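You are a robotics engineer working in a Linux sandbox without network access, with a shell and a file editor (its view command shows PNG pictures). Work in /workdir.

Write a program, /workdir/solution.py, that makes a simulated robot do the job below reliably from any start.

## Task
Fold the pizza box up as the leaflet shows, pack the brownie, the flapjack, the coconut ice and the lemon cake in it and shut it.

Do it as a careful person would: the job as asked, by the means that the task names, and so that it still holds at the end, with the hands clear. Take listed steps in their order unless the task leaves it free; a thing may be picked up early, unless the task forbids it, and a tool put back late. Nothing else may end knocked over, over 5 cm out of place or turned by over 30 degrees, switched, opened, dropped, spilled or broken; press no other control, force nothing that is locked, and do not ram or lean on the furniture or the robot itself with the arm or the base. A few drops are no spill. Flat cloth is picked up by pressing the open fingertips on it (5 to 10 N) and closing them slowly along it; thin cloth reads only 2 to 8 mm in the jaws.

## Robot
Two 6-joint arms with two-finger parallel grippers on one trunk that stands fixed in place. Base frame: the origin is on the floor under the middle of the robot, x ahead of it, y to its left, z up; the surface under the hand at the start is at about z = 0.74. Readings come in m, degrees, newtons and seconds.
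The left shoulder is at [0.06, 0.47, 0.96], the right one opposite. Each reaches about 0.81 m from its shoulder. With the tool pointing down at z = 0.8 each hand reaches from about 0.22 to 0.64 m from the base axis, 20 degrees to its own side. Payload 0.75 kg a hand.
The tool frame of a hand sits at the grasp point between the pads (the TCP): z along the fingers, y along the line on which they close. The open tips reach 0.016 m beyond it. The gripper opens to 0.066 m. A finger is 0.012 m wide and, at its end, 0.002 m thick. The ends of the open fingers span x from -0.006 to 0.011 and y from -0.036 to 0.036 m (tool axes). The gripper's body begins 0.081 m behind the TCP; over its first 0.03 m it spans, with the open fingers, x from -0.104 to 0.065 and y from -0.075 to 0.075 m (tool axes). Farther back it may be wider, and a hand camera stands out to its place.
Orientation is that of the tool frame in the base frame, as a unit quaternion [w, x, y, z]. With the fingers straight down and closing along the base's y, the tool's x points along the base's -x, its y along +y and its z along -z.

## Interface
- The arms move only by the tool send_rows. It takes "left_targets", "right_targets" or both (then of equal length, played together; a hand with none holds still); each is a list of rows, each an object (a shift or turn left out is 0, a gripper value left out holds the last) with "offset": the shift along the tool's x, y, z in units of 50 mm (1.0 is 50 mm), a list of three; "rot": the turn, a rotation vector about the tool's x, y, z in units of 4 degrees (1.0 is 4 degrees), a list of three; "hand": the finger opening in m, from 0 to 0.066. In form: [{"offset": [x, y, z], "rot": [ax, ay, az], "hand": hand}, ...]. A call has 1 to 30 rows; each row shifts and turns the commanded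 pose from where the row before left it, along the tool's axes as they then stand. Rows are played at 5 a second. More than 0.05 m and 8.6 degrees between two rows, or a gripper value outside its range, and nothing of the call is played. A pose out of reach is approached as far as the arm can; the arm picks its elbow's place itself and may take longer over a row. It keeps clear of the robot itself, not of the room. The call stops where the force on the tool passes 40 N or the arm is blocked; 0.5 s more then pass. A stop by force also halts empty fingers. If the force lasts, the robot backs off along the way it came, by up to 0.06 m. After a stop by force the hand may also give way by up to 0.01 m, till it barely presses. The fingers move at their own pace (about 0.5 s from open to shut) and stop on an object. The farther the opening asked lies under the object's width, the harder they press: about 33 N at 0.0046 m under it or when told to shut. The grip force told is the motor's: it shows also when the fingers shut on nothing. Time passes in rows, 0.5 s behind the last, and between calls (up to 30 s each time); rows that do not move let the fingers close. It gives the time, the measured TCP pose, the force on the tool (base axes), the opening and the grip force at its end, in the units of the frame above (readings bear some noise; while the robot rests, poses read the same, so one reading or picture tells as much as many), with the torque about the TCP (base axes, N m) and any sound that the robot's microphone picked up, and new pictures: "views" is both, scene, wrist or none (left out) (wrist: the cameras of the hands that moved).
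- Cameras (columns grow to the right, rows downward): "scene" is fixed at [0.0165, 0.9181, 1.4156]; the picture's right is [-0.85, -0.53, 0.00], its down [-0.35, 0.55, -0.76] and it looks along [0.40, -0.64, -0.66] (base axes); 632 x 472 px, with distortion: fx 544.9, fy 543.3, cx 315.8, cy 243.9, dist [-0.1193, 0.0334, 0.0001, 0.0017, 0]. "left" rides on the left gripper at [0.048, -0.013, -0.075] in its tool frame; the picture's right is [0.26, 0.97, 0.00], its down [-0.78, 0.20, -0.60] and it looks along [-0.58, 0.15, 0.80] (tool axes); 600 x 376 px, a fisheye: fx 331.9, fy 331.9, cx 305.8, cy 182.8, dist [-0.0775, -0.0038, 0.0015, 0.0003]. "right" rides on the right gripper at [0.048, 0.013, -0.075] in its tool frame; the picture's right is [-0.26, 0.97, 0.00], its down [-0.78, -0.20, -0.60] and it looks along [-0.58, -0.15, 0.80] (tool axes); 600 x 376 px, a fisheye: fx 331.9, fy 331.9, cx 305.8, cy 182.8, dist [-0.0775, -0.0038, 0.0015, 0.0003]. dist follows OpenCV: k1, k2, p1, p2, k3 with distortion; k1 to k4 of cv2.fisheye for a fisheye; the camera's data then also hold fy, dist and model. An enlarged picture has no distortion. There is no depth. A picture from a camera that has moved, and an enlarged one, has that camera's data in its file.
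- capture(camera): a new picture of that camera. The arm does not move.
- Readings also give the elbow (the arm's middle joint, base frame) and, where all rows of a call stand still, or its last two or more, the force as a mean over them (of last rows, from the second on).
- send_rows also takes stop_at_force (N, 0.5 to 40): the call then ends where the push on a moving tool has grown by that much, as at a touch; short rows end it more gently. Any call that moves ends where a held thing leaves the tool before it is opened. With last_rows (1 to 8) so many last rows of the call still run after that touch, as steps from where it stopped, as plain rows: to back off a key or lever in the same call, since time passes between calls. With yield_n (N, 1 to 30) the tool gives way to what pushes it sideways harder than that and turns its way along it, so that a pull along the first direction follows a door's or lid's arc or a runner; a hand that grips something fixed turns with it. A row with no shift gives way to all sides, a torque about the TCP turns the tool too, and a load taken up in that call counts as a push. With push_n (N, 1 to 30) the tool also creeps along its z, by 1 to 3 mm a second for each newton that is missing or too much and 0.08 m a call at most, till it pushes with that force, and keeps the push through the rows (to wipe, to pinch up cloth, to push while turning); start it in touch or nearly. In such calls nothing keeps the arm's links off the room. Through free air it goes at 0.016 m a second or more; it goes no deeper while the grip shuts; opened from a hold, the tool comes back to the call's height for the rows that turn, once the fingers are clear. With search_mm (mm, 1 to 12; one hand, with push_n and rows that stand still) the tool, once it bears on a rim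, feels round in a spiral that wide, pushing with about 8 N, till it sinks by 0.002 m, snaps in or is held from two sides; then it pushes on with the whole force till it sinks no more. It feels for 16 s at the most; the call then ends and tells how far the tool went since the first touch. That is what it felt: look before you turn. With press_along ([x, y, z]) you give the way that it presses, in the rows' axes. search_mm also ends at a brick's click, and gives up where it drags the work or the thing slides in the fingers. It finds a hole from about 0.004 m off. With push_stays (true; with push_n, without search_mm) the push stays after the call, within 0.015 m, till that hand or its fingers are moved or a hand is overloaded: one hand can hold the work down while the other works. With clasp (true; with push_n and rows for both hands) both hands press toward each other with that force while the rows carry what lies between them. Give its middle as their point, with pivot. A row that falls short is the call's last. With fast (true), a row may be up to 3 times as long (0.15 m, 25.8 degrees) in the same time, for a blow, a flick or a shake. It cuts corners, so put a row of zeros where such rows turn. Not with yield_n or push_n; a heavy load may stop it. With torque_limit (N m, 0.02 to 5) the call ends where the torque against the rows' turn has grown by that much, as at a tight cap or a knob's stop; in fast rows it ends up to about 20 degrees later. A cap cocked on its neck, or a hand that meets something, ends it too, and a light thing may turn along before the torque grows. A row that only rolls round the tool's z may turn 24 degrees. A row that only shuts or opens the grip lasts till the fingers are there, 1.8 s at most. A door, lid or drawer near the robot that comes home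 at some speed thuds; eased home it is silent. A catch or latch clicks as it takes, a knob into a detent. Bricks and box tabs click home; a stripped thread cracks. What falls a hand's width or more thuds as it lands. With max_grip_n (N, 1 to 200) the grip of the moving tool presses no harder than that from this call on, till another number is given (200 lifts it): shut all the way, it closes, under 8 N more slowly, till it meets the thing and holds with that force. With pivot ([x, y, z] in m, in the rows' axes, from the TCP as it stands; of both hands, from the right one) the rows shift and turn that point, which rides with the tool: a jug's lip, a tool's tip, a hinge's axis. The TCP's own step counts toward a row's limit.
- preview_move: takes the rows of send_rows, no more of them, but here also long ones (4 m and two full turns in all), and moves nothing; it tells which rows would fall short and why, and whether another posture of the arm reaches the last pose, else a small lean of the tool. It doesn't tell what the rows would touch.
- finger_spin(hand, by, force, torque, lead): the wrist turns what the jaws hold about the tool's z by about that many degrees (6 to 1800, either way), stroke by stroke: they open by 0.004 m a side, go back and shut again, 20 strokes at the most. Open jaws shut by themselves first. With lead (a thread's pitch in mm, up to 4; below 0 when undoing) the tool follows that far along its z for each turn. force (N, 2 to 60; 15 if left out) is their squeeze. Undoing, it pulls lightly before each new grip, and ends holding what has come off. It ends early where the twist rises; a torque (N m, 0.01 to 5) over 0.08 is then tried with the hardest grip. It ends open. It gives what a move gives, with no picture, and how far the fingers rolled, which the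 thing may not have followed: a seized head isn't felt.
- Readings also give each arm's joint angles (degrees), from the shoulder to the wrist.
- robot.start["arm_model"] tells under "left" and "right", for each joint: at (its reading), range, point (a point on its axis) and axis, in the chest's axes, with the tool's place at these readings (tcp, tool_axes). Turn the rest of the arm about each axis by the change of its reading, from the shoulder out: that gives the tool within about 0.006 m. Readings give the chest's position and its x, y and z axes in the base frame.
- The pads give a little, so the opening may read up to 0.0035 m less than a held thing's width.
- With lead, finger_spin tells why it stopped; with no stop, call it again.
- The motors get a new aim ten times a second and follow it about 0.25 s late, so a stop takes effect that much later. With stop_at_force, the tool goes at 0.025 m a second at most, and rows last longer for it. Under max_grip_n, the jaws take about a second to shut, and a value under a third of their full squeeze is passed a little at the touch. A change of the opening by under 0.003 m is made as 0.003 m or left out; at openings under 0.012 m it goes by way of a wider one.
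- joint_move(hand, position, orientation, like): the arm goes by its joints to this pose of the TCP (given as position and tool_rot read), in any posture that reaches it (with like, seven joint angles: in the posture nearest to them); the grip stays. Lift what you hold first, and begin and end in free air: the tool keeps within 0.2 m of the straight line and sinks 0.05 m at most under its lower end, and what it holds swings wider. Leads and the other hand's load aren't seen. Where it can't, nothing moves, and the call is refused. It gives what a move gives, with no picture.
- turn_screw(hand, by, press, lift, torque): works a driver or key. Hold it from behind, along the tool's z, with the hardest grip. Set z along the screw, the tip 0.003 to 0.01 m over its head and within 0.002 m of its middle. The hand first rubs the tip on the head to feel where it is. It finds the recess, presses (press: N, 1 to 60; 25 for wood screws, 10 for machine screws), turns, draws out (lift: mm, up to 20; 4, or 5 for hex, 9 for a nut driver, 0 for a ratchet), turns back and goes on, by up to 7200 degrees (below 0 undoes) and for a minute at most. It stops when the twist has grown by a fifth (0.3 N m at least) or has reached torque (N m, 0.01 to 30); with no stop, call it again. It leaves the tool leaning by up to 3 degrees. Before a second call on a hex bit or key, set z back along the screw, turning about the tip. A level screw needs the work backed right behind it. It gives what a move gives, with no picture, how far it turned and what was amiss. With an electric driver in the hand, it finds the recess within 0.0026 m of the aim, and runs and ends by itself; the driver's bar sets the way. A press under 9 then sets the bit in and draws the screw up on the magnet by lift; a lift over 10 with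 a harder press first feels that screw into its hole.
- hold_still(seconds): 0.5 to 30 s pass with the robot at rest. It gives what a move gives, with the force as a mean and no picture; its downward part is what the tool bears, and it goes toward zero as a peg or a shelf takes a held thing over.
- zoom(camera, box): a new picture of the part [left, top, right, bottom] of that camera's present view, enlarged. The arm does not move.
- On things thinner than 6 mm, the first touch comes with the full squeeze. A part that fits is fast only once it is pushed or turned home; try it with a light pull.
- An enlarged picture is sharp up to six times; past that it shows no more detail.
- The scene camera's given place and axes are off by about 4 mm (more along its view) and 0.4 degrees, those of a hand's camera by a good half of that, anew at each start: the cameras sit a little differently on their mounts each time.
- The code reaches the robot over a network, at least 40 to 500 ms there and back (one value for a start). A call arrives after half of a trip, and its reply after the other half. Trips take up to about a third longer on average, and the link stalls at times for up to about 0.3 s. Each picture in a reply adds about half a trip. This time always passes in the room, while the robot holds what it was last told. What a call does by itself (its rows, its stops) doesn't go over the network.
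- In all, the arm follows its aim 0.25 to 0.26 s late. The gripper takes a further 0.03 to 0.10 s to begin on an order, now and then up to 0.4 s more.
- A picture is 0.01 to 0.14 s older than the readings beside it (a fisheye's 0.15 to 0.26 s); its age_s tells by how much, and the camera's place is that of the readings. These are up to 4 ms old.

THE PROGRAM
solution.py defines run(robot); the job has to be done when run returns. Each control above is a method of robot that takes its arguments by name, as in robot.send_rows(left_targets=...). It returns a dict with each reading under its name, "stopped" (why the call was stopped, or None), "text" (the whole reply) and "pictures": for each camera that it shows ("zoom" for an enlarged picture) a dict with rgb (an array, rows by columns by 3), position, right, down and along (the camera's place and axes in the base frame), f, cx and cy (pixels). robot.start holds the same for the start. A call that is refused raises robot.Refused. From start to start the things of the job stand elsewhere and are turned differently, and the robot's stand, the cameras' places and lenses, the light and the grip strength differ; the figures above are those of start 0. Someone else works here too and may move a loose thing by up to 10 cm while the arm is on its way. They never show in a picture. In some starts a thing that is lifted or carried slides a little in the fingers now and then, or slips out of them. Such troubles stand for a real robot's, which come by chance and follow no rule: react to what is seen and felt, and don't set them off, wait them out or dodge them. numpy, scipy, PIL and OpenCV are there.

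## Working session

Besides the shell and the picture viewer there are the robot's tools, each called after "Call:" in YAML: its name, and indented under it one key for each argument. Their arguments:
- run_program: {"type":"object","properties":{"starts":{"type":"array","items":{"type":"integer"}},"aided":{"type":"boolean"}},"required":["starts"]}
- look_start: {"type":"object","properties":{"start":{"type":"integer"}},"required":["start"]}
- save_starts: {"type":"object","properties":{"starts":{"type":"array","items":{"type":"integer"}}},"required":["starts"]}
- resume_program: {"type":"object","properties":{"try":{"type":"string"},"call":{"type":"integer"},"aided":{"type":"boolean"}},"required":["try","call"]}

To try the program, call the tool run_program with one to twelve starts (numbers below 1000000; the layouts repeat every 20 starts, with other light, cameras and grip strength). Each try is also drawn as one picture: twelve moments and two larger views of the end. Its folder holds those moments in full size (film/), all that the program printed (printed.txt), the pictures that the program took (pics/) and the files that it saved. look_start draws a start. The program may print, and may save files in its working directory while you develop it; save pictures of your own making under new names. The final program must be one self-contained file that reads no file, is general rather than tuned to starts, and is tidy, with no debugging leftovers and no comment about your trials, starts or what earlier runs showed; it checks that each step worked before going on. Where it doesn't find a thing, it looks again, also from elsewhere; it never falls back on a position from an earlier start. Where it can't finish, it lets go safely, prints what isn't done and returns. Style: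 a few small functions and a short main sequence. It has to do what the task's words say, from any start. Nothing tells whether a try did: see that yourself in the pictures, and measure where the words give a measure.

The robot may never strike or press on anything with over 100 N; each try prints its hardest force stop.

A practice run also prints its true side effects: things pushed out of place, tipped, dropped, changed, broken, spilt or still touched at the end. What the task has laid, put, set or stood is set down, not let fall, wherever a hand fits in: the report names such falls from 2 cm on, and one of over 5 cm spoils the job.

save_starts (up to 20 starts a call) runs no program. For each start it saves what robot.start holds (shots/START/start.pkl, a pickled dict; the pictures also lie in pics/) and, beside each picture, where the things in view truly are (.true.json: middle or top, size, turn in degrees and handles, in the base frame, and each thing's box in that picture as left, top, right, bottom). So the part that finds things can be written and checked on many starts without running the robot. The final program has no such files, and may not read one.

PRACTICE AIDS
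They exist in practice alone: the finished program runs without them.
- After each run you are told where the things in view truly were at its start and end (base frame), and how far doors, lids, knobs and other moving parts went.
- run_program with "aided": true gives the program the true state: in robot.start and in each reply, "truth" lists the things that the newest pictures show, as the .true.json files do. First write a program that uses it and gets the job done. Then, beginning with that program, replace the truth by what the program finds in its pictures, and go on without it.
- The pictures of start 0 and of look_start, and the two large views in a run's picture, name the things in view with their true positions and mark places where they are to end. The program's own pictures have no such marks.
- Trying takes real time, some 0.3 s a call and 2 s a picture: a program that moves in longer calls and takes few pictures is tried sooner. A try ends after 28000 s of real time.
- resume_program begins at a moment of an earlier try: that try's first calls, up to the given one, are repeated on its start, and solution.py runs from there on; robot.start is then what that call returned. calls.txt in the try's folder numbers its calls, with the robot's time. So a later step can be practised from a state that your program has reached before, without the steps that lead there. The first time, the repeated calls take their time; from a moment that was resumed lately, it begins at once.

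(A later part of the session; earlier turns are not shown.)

View /workdir/tmp/a.png

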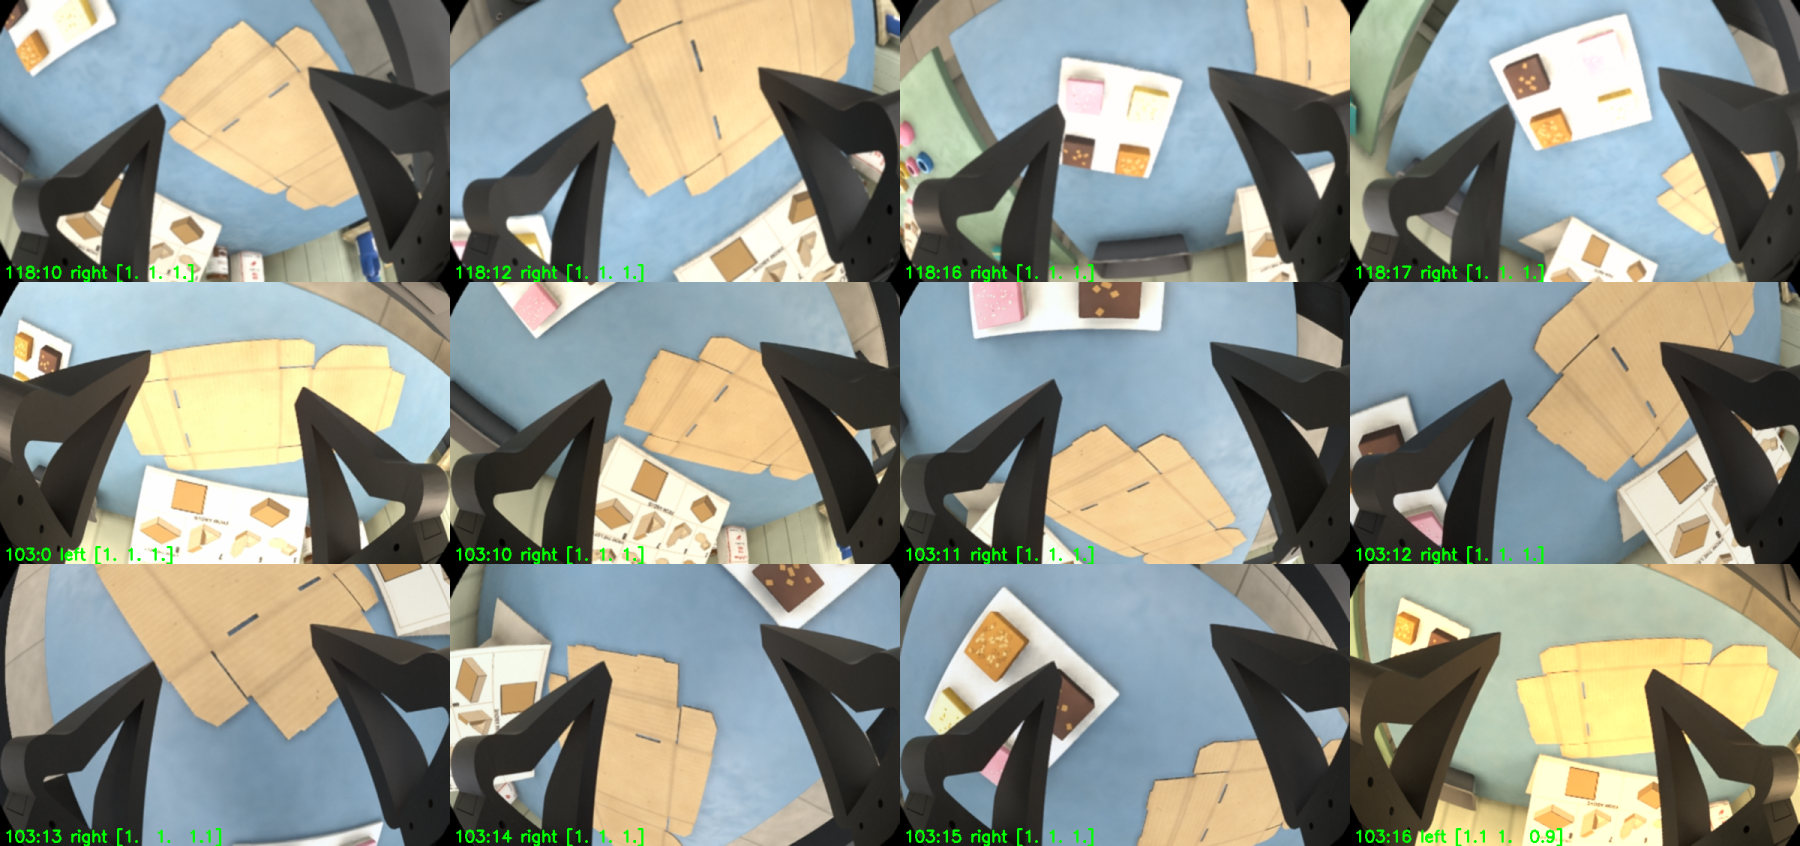

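```bash
cd /workdir; ls; wc -l dev/*.py; cat mk.sh; cat sum.sh
```

```text
__pycache__
cache
dev
lg.sh
mk.sh
pics
runs
shots
show.py
solution.py
start0
sum.sh
tmp
tr.sh
  289 dev/arm.py
   43 dev/cake.py
   67 dev/cal.py
  149 dev/dbg.py
    1 dev/e1.py
   19 dev/e_id.py
    7 dev/e_loc.py
   16 dev/e_run.py
   37 dev/e_s1.py
  121 dev/lid.py
   33 dev/main.py
  359 dev/ops.py
  118 dev/pack.py
  180 dev/room.py
  246 dev/see.py
 1685 total
#!/bin/bash
# mk.sh [extra dev files]: the program, plus e.g. "dbg e1"
cd /workdir; out=""; for f in arm see cake cal room ops lid pack main "$@"; do out="$out dev/$f.py"; done; cat $out > solution.py; python3 -m py_compile solution.py; date
#!/usr/bin/env python3
"""sum.sh [starts...] (env R run, S first stage regex, V=1 verbose): compact summary of a run's logs"""
import sys,re,os,glob
run=os.environ.get('R') or sorted(os.listdir('/workdir/runs'))[-1][:3]
for d in sorted(glob.glob(f'/workdir/runs/{run}_start*'),key=lambda d:int(d.split('start')[1])):
    n=d.split('start')[1]
    if sys.argv[1:] and n not in sys.argv[1:]: continue
    out,old,on,place=f'\n#{n}',{},not os.environ.get('S'),None
    gauge=(0,0,0)
    for f in sorted(glob.glob(f'/workdir/runs/*_start{n}/log.txt')):
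        g=re.findall(r'cal place \[(.*)\]',open(f).read())
        if g and f.split('/')[3][:3]<=run: gauge=[float(x) for x in g[0].split()]
    for l in open(d+'/log.txt'):
        l=l.strip(); add=''
        if l.startswith('---'):
            if os.environ.get('S') and re.search(os.environ['S'],l): on=True
            if os.environ.get('E') and re.search(os.environ['E'],l): on=False
            add='\n '+l[4:].replace('fold_','')+':'
        elif l.startswith('--'): add=' |'
        elif l.startswith(('seen','UNSEEN')):
            m=re.search(r'(\d+) \[(.*?)\] e(\S+) n(\S+) ?(.*)',l); p=[int(x) for x in m[2].split(',')]; e=[int(x)-round(g) for x,g in zip(m[3].split(','),gauge)]
            if l[0]=='U': add+=f' UNSEEN{m[1]}({m[4]})'
            if not place or max(abs(a-b) for a,b in zip(p,place))>12: add+=f' [{m[2]}]'
            place=p
            if max(abs(e[0]),abs(e[1]),2*abs(e[2]))>4 and l[0]=='s': add+=' e'+','.join(map(str,e))
            for k,v,err in re.findall(r'(\w+)=(-?\d+)(?:\((\S+)\))?',m[5]):
                v,err=int(v),int(err or 0); o=old.get(k,(0,0))
                if abs(v-o[0])>(2 if v<10 else 6) or abs(err)>7 and abs(err-o[1])>5: add+=f' {k}={v}'+(f'({err:+})' if err else ''); old[k]=v,err
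        elif l.startswith('STOP '): add=' STOP'+(re.findall(r'at (\d+) N',l) or ['slip'])[0]
        elif l.startswith('STOPPED'): add=' NOREACH' if 'reach' in l else ''
        elif l.startswith('REACH'): add=' GUARD'+l.split()[1]
        elif l.startswith('HEARD'): add=' '+re.search(r'heard: ([^\'"]*)',l)[1]
        elif l.startswith('reached'): add=' r'+l.split()[1]
        elif l.startswith('room'): w=l.split(); add=f' room{w[1]},{w[2]}' if min(int(w[1]),int(w[2]))<2 else ''
        elif l.startswith('carry'): add=' >pull' if 'pull' in l else ' >'
        elif l.startswith('CKPT'): add=' @'+l.split()[2]
        elif l.startswith('cal place'): add=' '+l[10:]
        elif l.startswith(('TROUBLE','MOVED','REFUSED','cake','File','Error')): add=' '+l[:150]
        if on or l.startswith('TROUBLE'): out+=add
    print(out,end='')
print()
```

```bash
cd /workdir; cat dev/arm.py dev/see.py
```

```text
"""Fold the pizza box, pack the four cakes and shut it.

Lengths are in mm and angles in degrees. The world frame is the base frame with z = 0 on the table.
The box frame has its origin in the middle of the box's floor, v toward the lid and u across.
"""
import re
from contextlib import suppress
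from itertools import cycle

import cv2
import numpy as np
from scipy import ndimage
from scipy.optimize import least_squares
from scipy.spatial.transform import Rotation

X, Y, Z = np.eye(3)
TABLE = 740.0
DOWN = np.diag([-1.0, 1.0, -1.0])
OPEN = 66.0


class Trouble(Exception):
    """A step that cannot be done."""


class Stopped(Trouble):
    """A move that was cut short."""


def rot(axis, degrees=1.0):
    return Rotation.from_rotvec(np.multiply.outer(degrees, axis), degrees=True).as_matrix()


def rotvec(R):
    return Rotation.from_matrix(R).as_rotvec(degrees=True)


def sin(degrees):
    return np.sin(np.radians(degrees))


def cos(degrees):
    return np.cos(np.radians(degrees))


def atan(y, x):
    return np.degrees(np.arctan2(y, x))


def norm(v):
    return np.linalg.norm(v, axis=-1)


def vec(*values):
    return np.array(values, float)


# ------------------------------------------------------------------ arms
UPPER, FORE, WRIST = np.hypot(60, 300), 300.0, 199.7
TIP = vec(2.5, 0, 16)
FLANGE = np.array([[0, 0, 1], [0, 1, 0], [-1, 0, 0.0]])
LIMITS = np.array([[-175, 175], [-102, 68], [24, 176], [-172, 172], [8, 124], [-172, 172.0]])
NEUTRAL = vec(0, 0, 90, 0, 60, 0)
STIFFNESS = vec(68, 280, 215, 74, 130, 22)
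SAG = vec(0, 2.3, 2.0, 5, 4, 0)


def tool(yaw, lean=0, toward=0):
    """Fingers down, turned by `yaw`, with the wrist leaning toward the compass direction `toward`."""
    return rot(vec(-sin(toward), cos(toward), 0), lean) @ rot(Z, yaw) @ DOWN


def shoulder(side):
    return vec(60, 470 * side, 960 - TABLE)


def kinematics(side, q):
    """The point between the fingertips, the tool's axes, and each joint's axis and place."""
    p, R, joints = shoulder(side), np.eye(3), []
    links = (0 * X, vec(60, 0, 300), 0 * X, FORE * X, 0 * X, WRIST * X + FLANGE @ TIP)
    for axis, angle, link in zip((-side * Z, Y, Y, -side * X, Y, -side * X), q - vec(0, 0, 90, 0, 0, 0), links):
        joints.append((R @ axis, p))
        R = R @ rot(axis, angle)
        p = p + R @ link
    return p, R @ FLANGE, np.array(joints)


def posture(side, p, R, near=NEUTRAL):
    """The joint angles that put the fingertips at p with axes R, with the wrist's rolls nearest to `near`."""
    w = p - R @ (TIP + WRIST * Z) - shoulder(side)
    d = np.clip(norm(w), 10, UPPER + FORE - 1e-3)
    heading, rise = atan(w[..., 1], w[..., 0]), atan(w[..., 2], norm(w[..., :2]))
    a = np.degrees(np.arccos((UPPER ** 2 + d ** 2 - FORE ** 2) / (2 * UPPER * d)))
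    b = np.degrees(np.arccos((FORE ** 2 + d ** 2 - UPPER ** 2) / (2 * FORE * d)))
    M = (rot(Y, rise - b) @ rot(Z, -heading) @ R @ FLANGE.T).T
    q = np.stack([-side * heading, 90 - rise - a - atan(60, 300), a + b + atan(60, 300), -side * atan(M[0, 1], -M[0, 2]),
                  atan(np.hypot(M[0, 1], M[0, 2]), M[0, 0]), -side * atan(M[1, 0], M[2, 0])], -1)
    return near + (q - near + 180) % 360 - 180


def slack(q):
    """Degrees left to the nearest joint limit or to a straight wrist; 1.5 mm of reach left count as one."""
    reach = lambda elbow: (UPPER + FORE) * cos((elbow - atan(60, 300)) / 2)
    return np.minimum(np.minimum(q - LIMITS[:, 0], LIMITS[:, 1] - q).min(-1), (reach(LIMITS[2, 0]) - reach(q[..., 2])) / 1.5)


def hull(gap):
    """The outermost points of a hand, from its fingertips' middle in tool axes."""
    half = [(x * (6 + 0.34 * z), gap / 2 + 2 + 0.38 * z, -z) for z in (25, 48, 66) for x in (1, -1)]
    half += [(16, 75, -88), (-20, 75, -88), (16, 75, -114), (-20, 75, -114),
             (63, 28, -86), (63, 28, -110), (-110, 22, -105), (-114, 22, -150), (0, 35, -216)]
    return np.array(half + [(x, -y, z) for x, y, z in half])


def push(force, lever=0 * X):
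    """The load of a force (N) that the hand is to exert at `lever` from the fingertips' middle."""
    return np.r_[force, np.cross(lever, force) / 1000]


FREE = push(0 * X)


class Hand:
    """One arm, commanded in true poses: joint offsets, sag, friction and softness are allowed for.

    A waypoint is (fingertips' middle, tool axes, opening, load), with the load as `push` gives it."""

    def __init__(self, robot, name):
        self.robot, self.name, self.side = robot, name, 1 if name == 'left' else -1
        self.offsets, self.mount_error, self.gains = np.zeros(6), np.zeros(6), np.ones(3)
        self.opening, self.parked, self.height, self.other = OPEN, False, 110, None
        self.read(robot.start)
        picture, (p, R, _) = robot.start['pictures'][name], kinematics(self.side, self.q)
        axes = np.transpose([picture['right'], picture['down'], picture['along']])
        self.mount = (R.T @ (1000 * np.array(picture['position']) - TABLE * Z - p),
                      R.T @ Rotation.from_matrix(axes).as_matrix())
        self.sync()

    def read(self, reply):
        get = lambda key: np.array(reply[f'{self.name}_{key}'])
        R = Rotation.from_quat(get('tool_rot'), scalar_first=True).as_matrix()
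        self.q = posture(self.side, 1000 * get('position') - TABLE * Z + R @ TIP, R, np.delete(get('joint angles'), 2))
        self.reply, self.force, self.moment = reply, get('ft_force'), get('moment')
        self.gap, self.squeeze = 1000 * get('opening'), get('gripper_force')

    def sync(self):
        """Command the pose that the arm is in, so that the rows have a known pose to count from."""
        self.aim, self.target, self.load, self.lead, self.trim = self.q, self.q, FREE, np.zeros(6), np.zeros(6)
        self.sent = self.q + self.give(self.q, FREE)[0]
        p, R, _ = kinematics(self.side, self.sent)
        try:
            self.read(self.robot.joint_move(
                hand=self.name, position=list((p - R @ TIP + TABLE * Z) / 1000), like=list(np.insert(self.sent, 2, 0)),
                orientation=list(Rotation.from_matrix(R).as_quat(scalar_first=True))))
            self.synced = True
        except self.robot.Refused:
            self.sent, self.synced = self.q, False

    def give(self, q, load):
        """How far each joint must be commanded past q to bear the arm and the load, and the play of its friction."""
        p, R, joints = kinematics(self.side, q)
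        tip, mass = (np.cross(joints[:, 0], point - joints[:, 1]) / 1000 for point in (p, p - 116 * R[:, 2]))
        bend = np.degrees(np.c_[tip, joints[:, 0]] @ load / STIFFNESS)
        return SAG * mass[:, 2] + bend, vec(0.23, 1.58 * abs(mass[1, 2]), 0.45, 0.17, 0.13, 0.3)

    def pose(self):
        return kinematics(self.side, self.q + self.offsets)[:2]

    def goal(self):
        return kinematics(self.side, self.aim + self.offsets)[:2]

    def camera(self, q, offsets, mount_error):
        p, R, _ = kinematics(self.side, q + offsets)
        return p + R @ (self.mount[0] + mount_error[:3]), R @ rot(mount_error[3:]) @ self.mount[1]

    def rows(self, q, opening, load):
        """One row to the joint angles q, or two where one would be too long."""
        give, play = self.give(q, load)
        self.lead = np.clip(self.lead + 7 * (q + self.trim - self.target), -play, play)
        self.target = q + self.trim
        p0, R0, _ = kinematics(self.side, self.sent)
        self.aim, self.load, self.sent = q, load, q + give + self.trim + self.lead
        p1, R1, _ = kinematics(self.side, self.sent)
        shift, turn = R0.T @ (p1 - R1 @ TIP - p0 + R0 @ TIP), rotvec(R0.T @ R1)
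        n = int(max(norm(shift) / 49, norm(turn) / 8.5)) + 1
        grip = {} if opening is None else {'hand': float(np.clip(opening, 0, OPEN)) / 1000}
        self.opening = self.opening if opening is None else opening
        return [{'offset': list(shift @ rot(turn, i / n) / 50 / n), 'rot': list(turn / 4 / n), **grip} for i in range(n)]

    def steps(self, waypoints, step):
        """Joint angles, opening and load for each row along straight lines through the waypoints."""
        q, p0, R0, g0, f0 = self.aim + self.offsets, *self.goal(), self.opening, self.load
        for p, R, g, f in waypoints:
            r, t = rotvec(R @ R0.T), 0
            dt = full = 1 / np.ceil(max(norm(p - p0) / step, norm(r) / 7.6, norm(f - f0) / 3.5, 0.1))
            while t < 1 - 1e-6:
                s = min(1, t + dt)
                then = posture(self.side, p0 + s * (p - p0), rot(r, s) @ R0, q)
                if slack(then - self.offsets) < min(0, slack(q - self.offsets) - 0.5):
                    raise Stopped(f'the {self.name} arm cannot reach far enough')
                if abs(then - q).max() > 16:
                    dt /= 2
                    continue
                q, t, dt = then, s, min(full, 2 * dt)
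                yield q - self.offsets, None if g is None else g0 + s * (g - g0), f0 + s * (f - f0)
            p0, R0, g0, f0 = p, R, g0 if g is None else g, f

    def play(self, steps, **options):
        """Play the steps, going on after a slip in the fingers; tells whether there was none."""
        steps, self.parked = list(steps), False
        rows = [(i, row) for i, step in enumerate(steps) for row in self.rows(*step)]
        for first in range(0, len(rows), 30):
            owners, targets = zip(*rows[first:first + 30])
            reply = self.robot.send_rows(**{self.name + '_targets': list(targets)}, **options)
            self.read(reply)
            if reply['stopped'] or 'out of reach' in reply['text']:
                self.sync()
                if f'{self.other.name} hand' in (reply['stopped'] or ''):
                    self.other.read(reply)
                    self.other.sync()
                slip = re.search(r'(?:row (\d+).*)?held thing left', reply['stopped'] or '')
                if not slip:
                    raise Stopped(f'the {self.name} arm was held up')
                self.play(steps[owners[int(slip[1] or 0) - 1]:], **options)
                return False
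        if norm(self.load[:3]) > 12 and norm(self.force) < 4:
            self.sync()
            raise Stopped(f'the {self.name} hand presses on nothing')
        return True

    def move(self, *waypoints, step=35, **options):
        return self.play(self.steps(waypoints, step), **options)

    def go(self, p, R=None, opening=None, load=FREE, **options):
        return self.move((p, self.goal()[1] if R is None else R, opening, load), **options)

    def grip(self, opening, newtons):
        return self.play([(self.aim, opening, self.load)], max_grip_n=newtons)

    def travel(self, p, R, opening=None, height=None):
        """Go up, swing across above the work by the joints, and go down to p."""
        (here, attitude), height = self.goal(), height or self.height
        steps = list(self.steps([(vec(*here[:2], height), attitude, None, FREE)], 40)) if here[2] < height - 5 else []
        start = (steps[-1][0] if steps else self.aim) + self.offsets
        end = posture(self.side, vec(*p[:2], max(height, p[2])), R)
        if slack(end - self.offsets) < 0:
            raise Stopped(f'the {self.name} arm cannot reach far enough')
        way = [kinematics(self.side, q) for q in np.linspace(start, end, 11)]
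        pace = max(max(norm(a[0] - b[0]) / 42, norm(rotvec(a[1].T @ b[1])) / 7.8) for a, b in zip(way, way[1:]))
        for q in np.linspace(start, end, int(max(10 * pace, abs(end - start).max() / 16)) + 2)[1:]:
            point, axes, _ = kinematics(self.side, q)
            steps.append((posture(self.side, vec(*point[:2], max(height, point[2])), axes, q) - self.offsets, opening, FREE))
        self.trim = np.zeros(6)
        self.play(steps)
        if not self.synced or norm(self.pose()[0] - self.goal()[0]) > 12:
            self.sync()
            self.play(steps[-1:])
        if p[2] < height:
            self.go(p, R)

    def park(self):
        if not self.parked:
            self.travel(vec(280, 410 * self.side, 240 + 30 * self.side), tool(0), OPEN, max(140, self.height, self.goal()[0][2]))
            self.parked = True

    def retreat(self):
        """Ease the grip, and draw back and up out of whatever the hand was doing."""
        p, R = self.pose()
        if p[2] < 110:
            with suppress(Stopped):
                self.go(p, R)
                self.grip(min(OPEN, self.gap + 28), 200)
            with suppress(Stopped):
                self.move(*[(p - 15 * R[:, 2] + z * Z, R, None, FREE) for z in (0, 115 - p[2])])

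    def settle(self, tolerance=2):
        """Correct what is left between the hand and its goal."""
        for _ in range(3):
            (p, _), (goal, R) = self.pose(), self.goal()
            if norm(goal - p) < tolerance:
                return
            self.trim = self.trim + posture(self.side, goal + 0.7 * (goal - p), R, self.aim) - self.offsets - self.aim
            self.play([(self.aim, None, self.load)])

    def look(self):
        self.play([(self.aim, None, self.load)])
        return View(self.robot.capture(camera=self.name)['pictures'][self.name], self)


# ------------------------------------------------------------------ the box as hinged panels
def mirrored(half):
    return half + [(-u, v) for u, v in half[::-1]]


def make_panels():
    """name: (parent, middle of its crease, direction from the crease outward, outline), all as laid flat."""
    panels = {
        'floor': (None, (0, 0), 0, mirrored([(86.5, -91.6), (86.5, 91.6)])),
        'front': ('floor', (0, -91.6), -90, mirrored([(88.5, -142.6), (88.5, -91.6)])),
        'top': ('front', (0, -142.6), -90, mirrored([(84.5, -149.3), (84.5, -142.6)])),
        'inner': ('top', (0, -149.3), -90, mirrored([(31, -198), (32, -201), (64, -201), (65, -198), (82, -198),
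                                                     (84.5, -149.3)])),
        'back': ('floor', (0, 91.6), 90, mirrored([(87, 91.6), (87, 143)])),
        'lid': ('back', (0, 143), 90, mirrored([(81.6, 143), (81.6, 316)])),
        'flap': ('lid', (0, 316), 90, mirrored([(78, 316), (66.5, 358.5)]))}
    wing = [(81.6, 150), (91, 151.5), (99, 156), (108, 166), (117, 179), (126, 196), (126, 293), (81.6, 309.5)]
    ear = [(90, 88.3), (136.5, 88.3), (136.5, 127), (126, 147.5), (90, 147.5)]
    for name, s in (('near', -1), ('far', 1)):
        outline = [(86.5 * s, -88.3), (138 * s, -88.3), (138 * s, 88.3), (86.5 * s, 88.3)]
        panels[f'{name} side'] = ('floor', (86.5 * s, 0), 90 - 90 * s, outline)
        panels[f'{name} wing'] = ('lid', (81.6 * s, 245), 90 - 90 * s, [(u * s, v) for u, v in wing])
        for end, e in (('front', -1), ('back', 1)):
            panels[f'{name} {end} ear'] = (f'{name} side', (113 * s, 88.3 * e), 90 * e, [(u * s, v * e) for u, v in ear])
    return panels


def edge_points(outline):
    """Points along an outline in the card's middle plane, with their outward normals."""
    corners = np.c_[outline, np.full(len(outline), 1.5)]
    sense = np.sign(cv2.contourArea(np.float32(outline), True))
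    found = [(a + (b - a) * s / norm(b - a), sense * np.cross(b - a, Z) / norm(b - a))
             for a, b in zip(corners, np.roll(corners, -1, 0)) for s in np.arange(3, norm(b - a) - 2, 4)]
    return np.array(found).transpose(1, 0, 2)


PANELS = make_panels()
NAMES = list(PANELS)
EDGES = [edge_points(outline) for *_, outline in PANELS.values()]
EDGE_OWNER = np.concatenate([np.full(edge.shape[1], i) for i, edge in enumerate(EDGES)])
EDGE_POINT, EDGE_NORMAL = np.concatenate(EDGES, 1)


class Box:
    """Where the box lies (x, y, yaw) and how far each of its creases is folded.

    `doubts` tells how unsure some of the folds are, and `outcomes` what else the last step may have led to."""

    def __init__(self, place, folds=None):
        self.place, self.folds = np.array(place, float), dict(folds or dict.fromkeys(NAMES, 0.0))
        self.doubts, self.outcomes = {}, []

    def bent(self, folds):
        return Box(self.place, {**self.folds, **folds})

    def guesses(self):
        return [self.bent(folds) for folds in ({}, *self.outcomes)]

    def expect(self, name, fold, doubt):
        self.folds[name], self.doubts[name] = fold, doubt

    def axes(self):
        return rot(Z, self.place[2])

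    def at(self, u, v, z=0):
        return vec(*self.place[:2], 0) + self.axes() @ vec(u, v, z)

    def frames(self):
        """For each panel, the turn and shift that take it from the flat blank into the world."""
        frames = {None: (self.axes(), self.at(0, 0))}
        for name, (parent, crease, outward, _) in PANELS.items():
            (R, t), pivot = frames[parent], vec(*crease, 1.5)
            fold = rot(vec(sin(outward), -cos(outward), 0), self.folds[name])
            frames[name] = R @ fold, t + R @ (pivot - fold @ pivot)
        return [np.array([frames[name][k] for name in NAMES]) for k in (0, 1)]

    def point(self, name, u, v, z=1.5):
        """Where the point (u, v, z) of the flat blank now is, on the named panel."""
        R, t = (part[NAMES.index(name)] for part in self.frames())
        return R @ vec(u, v, z) + t

    def top(self):
        return max(guess.edges(Z)[0][:, 2].max() for guess in self.guesses())

    def edges(self, eye, which=slice(None)):
        """Edge points as they show from `eye`, their outward normals and the directions they run in."""
        R, t = (part[EDGE_OWNER[which]] for part in self.frames())
        p, out = np.einsum('nij,nj->ni', R, EDGE_POINT[which]) + t, np.einsum('nij,nj->ni', R, EDGE_NORMAL[which])
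        face = R[:, :, 2] * np.sign(np.sum(R[:, :, 2] * (eye - p), 1))[:, None]
        return p + 1.5 * face * (np.sum(out * (eye - p), 1) < 0)[:, None], out, np.cross(face, out)

    def covers(self, eye, points):
        """Whether the rays from `eye` through the points meet the box."""
        hit = np.zeros(len(points), bool)
        for (*_, outline), R, t in zip(PANELS.values(), *self.frames()):
            o, d = (eye - t) @ R, (points - eye) @ R
            s = (1.5 - o[2]) / (d[:, 2] + 1e-9)
            corners = cv2.convexHull(np.float32(outline))[:, 0]
            a, b = np.roll(corners, -1, 0) - corners, (o + s[:, None] * d)[:, None, :2] - corners
            hit |= (s > 0) & np.all(a[:, 0] * b[..., 1] > a[:, 1] * b[..., 0], 1)
        return hit

    def outline(self, eye):
        """The edge points on the box's silhouette from `eye`, and unit steps from them away from the box."""
        p, out, along = self.edges(eye)
        away = np.cross(along, p - eye)
        away *= (np.sign(np.sum(away * out, 1)) / norm(away))[:, None]
        inside, outside, farther = self.covers(eye, np.concatenate([p + s * away for s in (-3.5, 1.2, 7)])).reshape(3, -1)
        which = np.flatnonzero(inside & ~outside & ~farther)
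        which = which[np.unique(np.round(90 * (p[which] - eye) / norm(p[which] - eye)[:, None]), True, axis=0)[1]]
        return which, p[which], away[which]


# ------------------------------------------------------------------ seeing the box
CARD = vec(215, 182, 135)


class View:
    """A hand camera's picture. `kind` is 1 on card, -1 on the table and 0 elsewhere."""

    def __init__(self, picture, hand):
        self.picture, self.hand, self.q = picture, hand, hand.q.copy()
        self.develop()

    def develop(self):
        """Apply the hand's calibration as it now stands."""
        self.eye, self.axes = self.hand.camera(self.q, self.hand.offsets, self.hand.mount_error)
        self.rgb = cv2.GaussianBlur(np.float32(self.picture['rgb'] * self.hand.gains), (0, 0), 0.7)
        self.contrast = self.rgb[..., 0] - self.rgb[..., 2]
        self.warmth = self.contrast / (self.rgb.sum(2) + 60)
        self.kind = np.float32(self.warmth > 0.08) - np.float32(self.warmth < -0.04)

    def balance(self):
        """Take the camera's colour cast from the card, if the picture shows enough of it."""
        card = self.rgb[(self.warmth > 0.07) & (self.picture['rgb'].max(2) < 250)]
        if len(card) > 25000:
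            gains = self.hand.gains * CARD / np.median(card, 0)
            self.hand.gains = gains / gains.mean()
            self.develop()
        return self

    def project(self, points, nudge=np.zeros(6)):
        """Pixels of world points; `nudge` shifts and turns the camera about the hand's fingertips."""
        pivot = self.eye + self.axes @ vec(0, 30, 100)
        d = ((points - pivot - nudge[:3]) @ rot(nudge[3:]) + pivot - self.eye) @ self.axes
        r, c = norm(d[..., :2]) + 1e-9, self.picture
        t = np.minimum(np.arctan2(r, d[..., 2]), 1.5)
        t = t * np.polyval([*c['dist'][3::-1], 1], t * t) / r
        return d[..., :2] * t[..., None] * (c['f'], c['fy']) + (c['cx'], c['cy'])

    def sample(self, image, pixels, order=1):
        return ndimage.map_coordinates(image, [pixels[..., 1], pixels[..., 0]], order=order)

    def agreement(self, box):
        """How many points of the box's silhouette have card just inside and table just outside, and how many have not."""
        _, p, away = box.outline(self.eye)
        blur = norm(p - self.eye)[:, None] / 160
        deep, inside, outside, beyond = (self.sample(self.kind, self.project(p + (s + np.sign(s) * blur) * away), 0)
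                                         for s in (-3, -1.5, 1.5, 3))
        return np.sum((inside > 0) & (outside < 0)), np.sum((deep < 0) & (inside < 0) | (outside > 0) & (beyond > 0))

    def score(self, box):
        return np.subtract(*self.agreement(box))

    def search(self, box, reach, spin):
        """The box at the best of a grid of places around its own."""
        _, p, away = box.outline(self.eye)
        steps = np.arange(-reach, reach + 1, 10.0)
        shifts = np.stack(np.meshgrid(steps, steps, [0]), -1).reshape(-1, 1, 3)
        centre, best = box.at(0, 0), (-np.inf, 0)
        for turn in np.arange(-spin, spin + 1, 3.0):
            inside, outside = (self.sample(self.kind, self.project(
                (p[::4] + s * away[::4] - centre) @ rot(Z, turn).T + centre + shifts), 0) for s in (-9, 9))
            scores = np.sum((inside > 0) & (outside < 0), 1) - 0.5 * np.sum((inside < 0) | (outside > 0), 1)
            if scores.max() > best[0]:
                best = scores.max(), vec(*shifts[scores.argmax(), 0, :2], turn)
        return Box(box.place + best[1], box.folds)

    def edge_offsets(self, pixels, normals, reach):
        """Distances along the normals to the nearest change from card to table (NaN where there is none)."""
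        steps = np.arange(-reach - 3, reach + 3.1, 0.5)
        line = pixels[:, None] + steps[:, None] * normals[:, None]
        contrast, kind = self.sample(self.contrast, line), self.sample(self.kind, line, 0)
        slope = contrast[:, 4:-8] - contrast[:, 8:-4]
        strength = np.where((kind[:, :-12] > 0) & (kind[:, 12:] < 0), slope, 0) * (1 - 0.3 * abs(steps[6:-6]) / reach)
        rows, best = np.arange(len(pixels)), np.clip(strength.argmax(1), 1, slope.shape[1] - 2)
        before, at, after = (slope[rows, best + k] for k in (-1, 0, 1))
        fine = np.clip(0.5 * (before - after) / np.minimum(before - 2 * at + after, -1e-3), -1, 1)
        return np.where(strength[rows, best] > 10, steps[6:-6][best] + 0.5 * fine, np.nan)

    def fit(self, box, place_sd, camera_sd, fold_sd):
        """Fit the box's place, its folds and the camera to the silhouette.

        Returns the fitted box, the camera's nudge, the covariance and the number of edge points that agree."""
        names = list(fold_sd)
        sd = np.r_[np.repeat(place_sd, (2, 1)), np.repeat(camera_sd, 3), [fold_sd[name] for name in names]]
        x = np.zeros(len(sd))
        model = lambda x: Box(box.place + x[:3], {**box.folds, **{n: box.folds[n] + d for n, d in zip(names, x[9:])}})
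        for reach in (30, 20, 12, 7, 4, 3):
            which, p, away = model(x).outline(self.eye)
            pixels = self.project(p, x[3:9])
            normals = self.project(p + away, x[3:9]) - pixels
            normals /= norm(normals)[:, None] + 1e-9
            offsets = self.edge_offsets(pixels, normals, reach)
            which, pixels, normals, offsets = (a[np.isfinite(offsets)] for a in (which, pixels, normals, offsets))
            J = np.transpose([np.sum((self.project(model(y).edges(self.eye, which)[0], y[3:9]) - pixels) * normals, 1)
                              for y in x + 1e-4 * np.eye(len(x))]) / 1e-4
            step, scale = np.zeros(len(x)), max(0.6, reach / 6)
            for _ in range(10):
                weight = 0.3 / (scale ** 2 + (offsets - J @ step) ** 2)
                information = J.T @ (J * weight[:, None]) + np.diag(sd ** -2.0)
                step = np.linalg.solve(information, J.T @ (weight * offsets) - x / sd ** 2)
            x = x + step
        return model(x), x[3:9], np.linalg.inv(information), np.sum(abs(offsets - J @ step) < 1.2)

    def refold(self, box, name, doubt):
        """The box with one fold at the angle, near its own, that matches the picture best."""
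        trials = [(box.bent({name: box.folds[name] + change}), change)
                  for change in np.arange(-3 * doubt, 3 * doubt + 1, 4) if box.folds[name] + change > -20]
        return max(trials, key=lambda trial: self.score(trial[0]) - (trial[1] / doubt) ** 2)[0]

    def match(self, guess, doubts):
        """The box near `guess` that fits the picture best, and how unsure its folds then are."""
        seen = self.fit(guess, (8, 3), (0.5, 0.15), {})[0]
        for name in (name for name, doubt in doubts.items() if doubt > 8):
            seen = self.refold(seen, name, doubts[name])
        seen, _, covariance, _ = self.fit(seen, (8, 3), (0.5, 0.15), doubts)
        return seen, dict(zip(doubts, np.sqrt(np.diag(covariance)[9:])))

    def follow(self, box, reach=60, spin=12):
        """Bring the box's place and folds up to date, if the picture shows it well; tells whether it does."""
        guesses = [(guess, 5) for guess in box.guesses()]
        found = [self.search(guess, reach, spin) for guess, _ in guesses]
        guesses += [(guess, 0) for guess in found if norm((guess.place - box.place) * (1, 1, 3)) > 11]
        for least_doubt, tolerance in ((2, 0.12), (9, 0.3)):
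            doubts = {name: max(least_doubt, box.doubts.get(name, 0)) for name in NAMES if box.folds[name] > 5 or name in box.doubts}
            fits = [(*self.match(guess, doubts), favour) for guess, favour in guesses]
            seen, doubts, _ = max(fits, key=lambda fit: self.score(fit[0]) + fit[2])
            agreeing, against = self.agreement(seen)
            if agreeing >= 30 and against <= tolerance * agreeing:
                box.place, box.folds, box.outcomes = seen.place, seen.folds, []
                box.doubts = {name: max(3.5, doubts[name]) for name in box.doubts}
                return True
        return False
```

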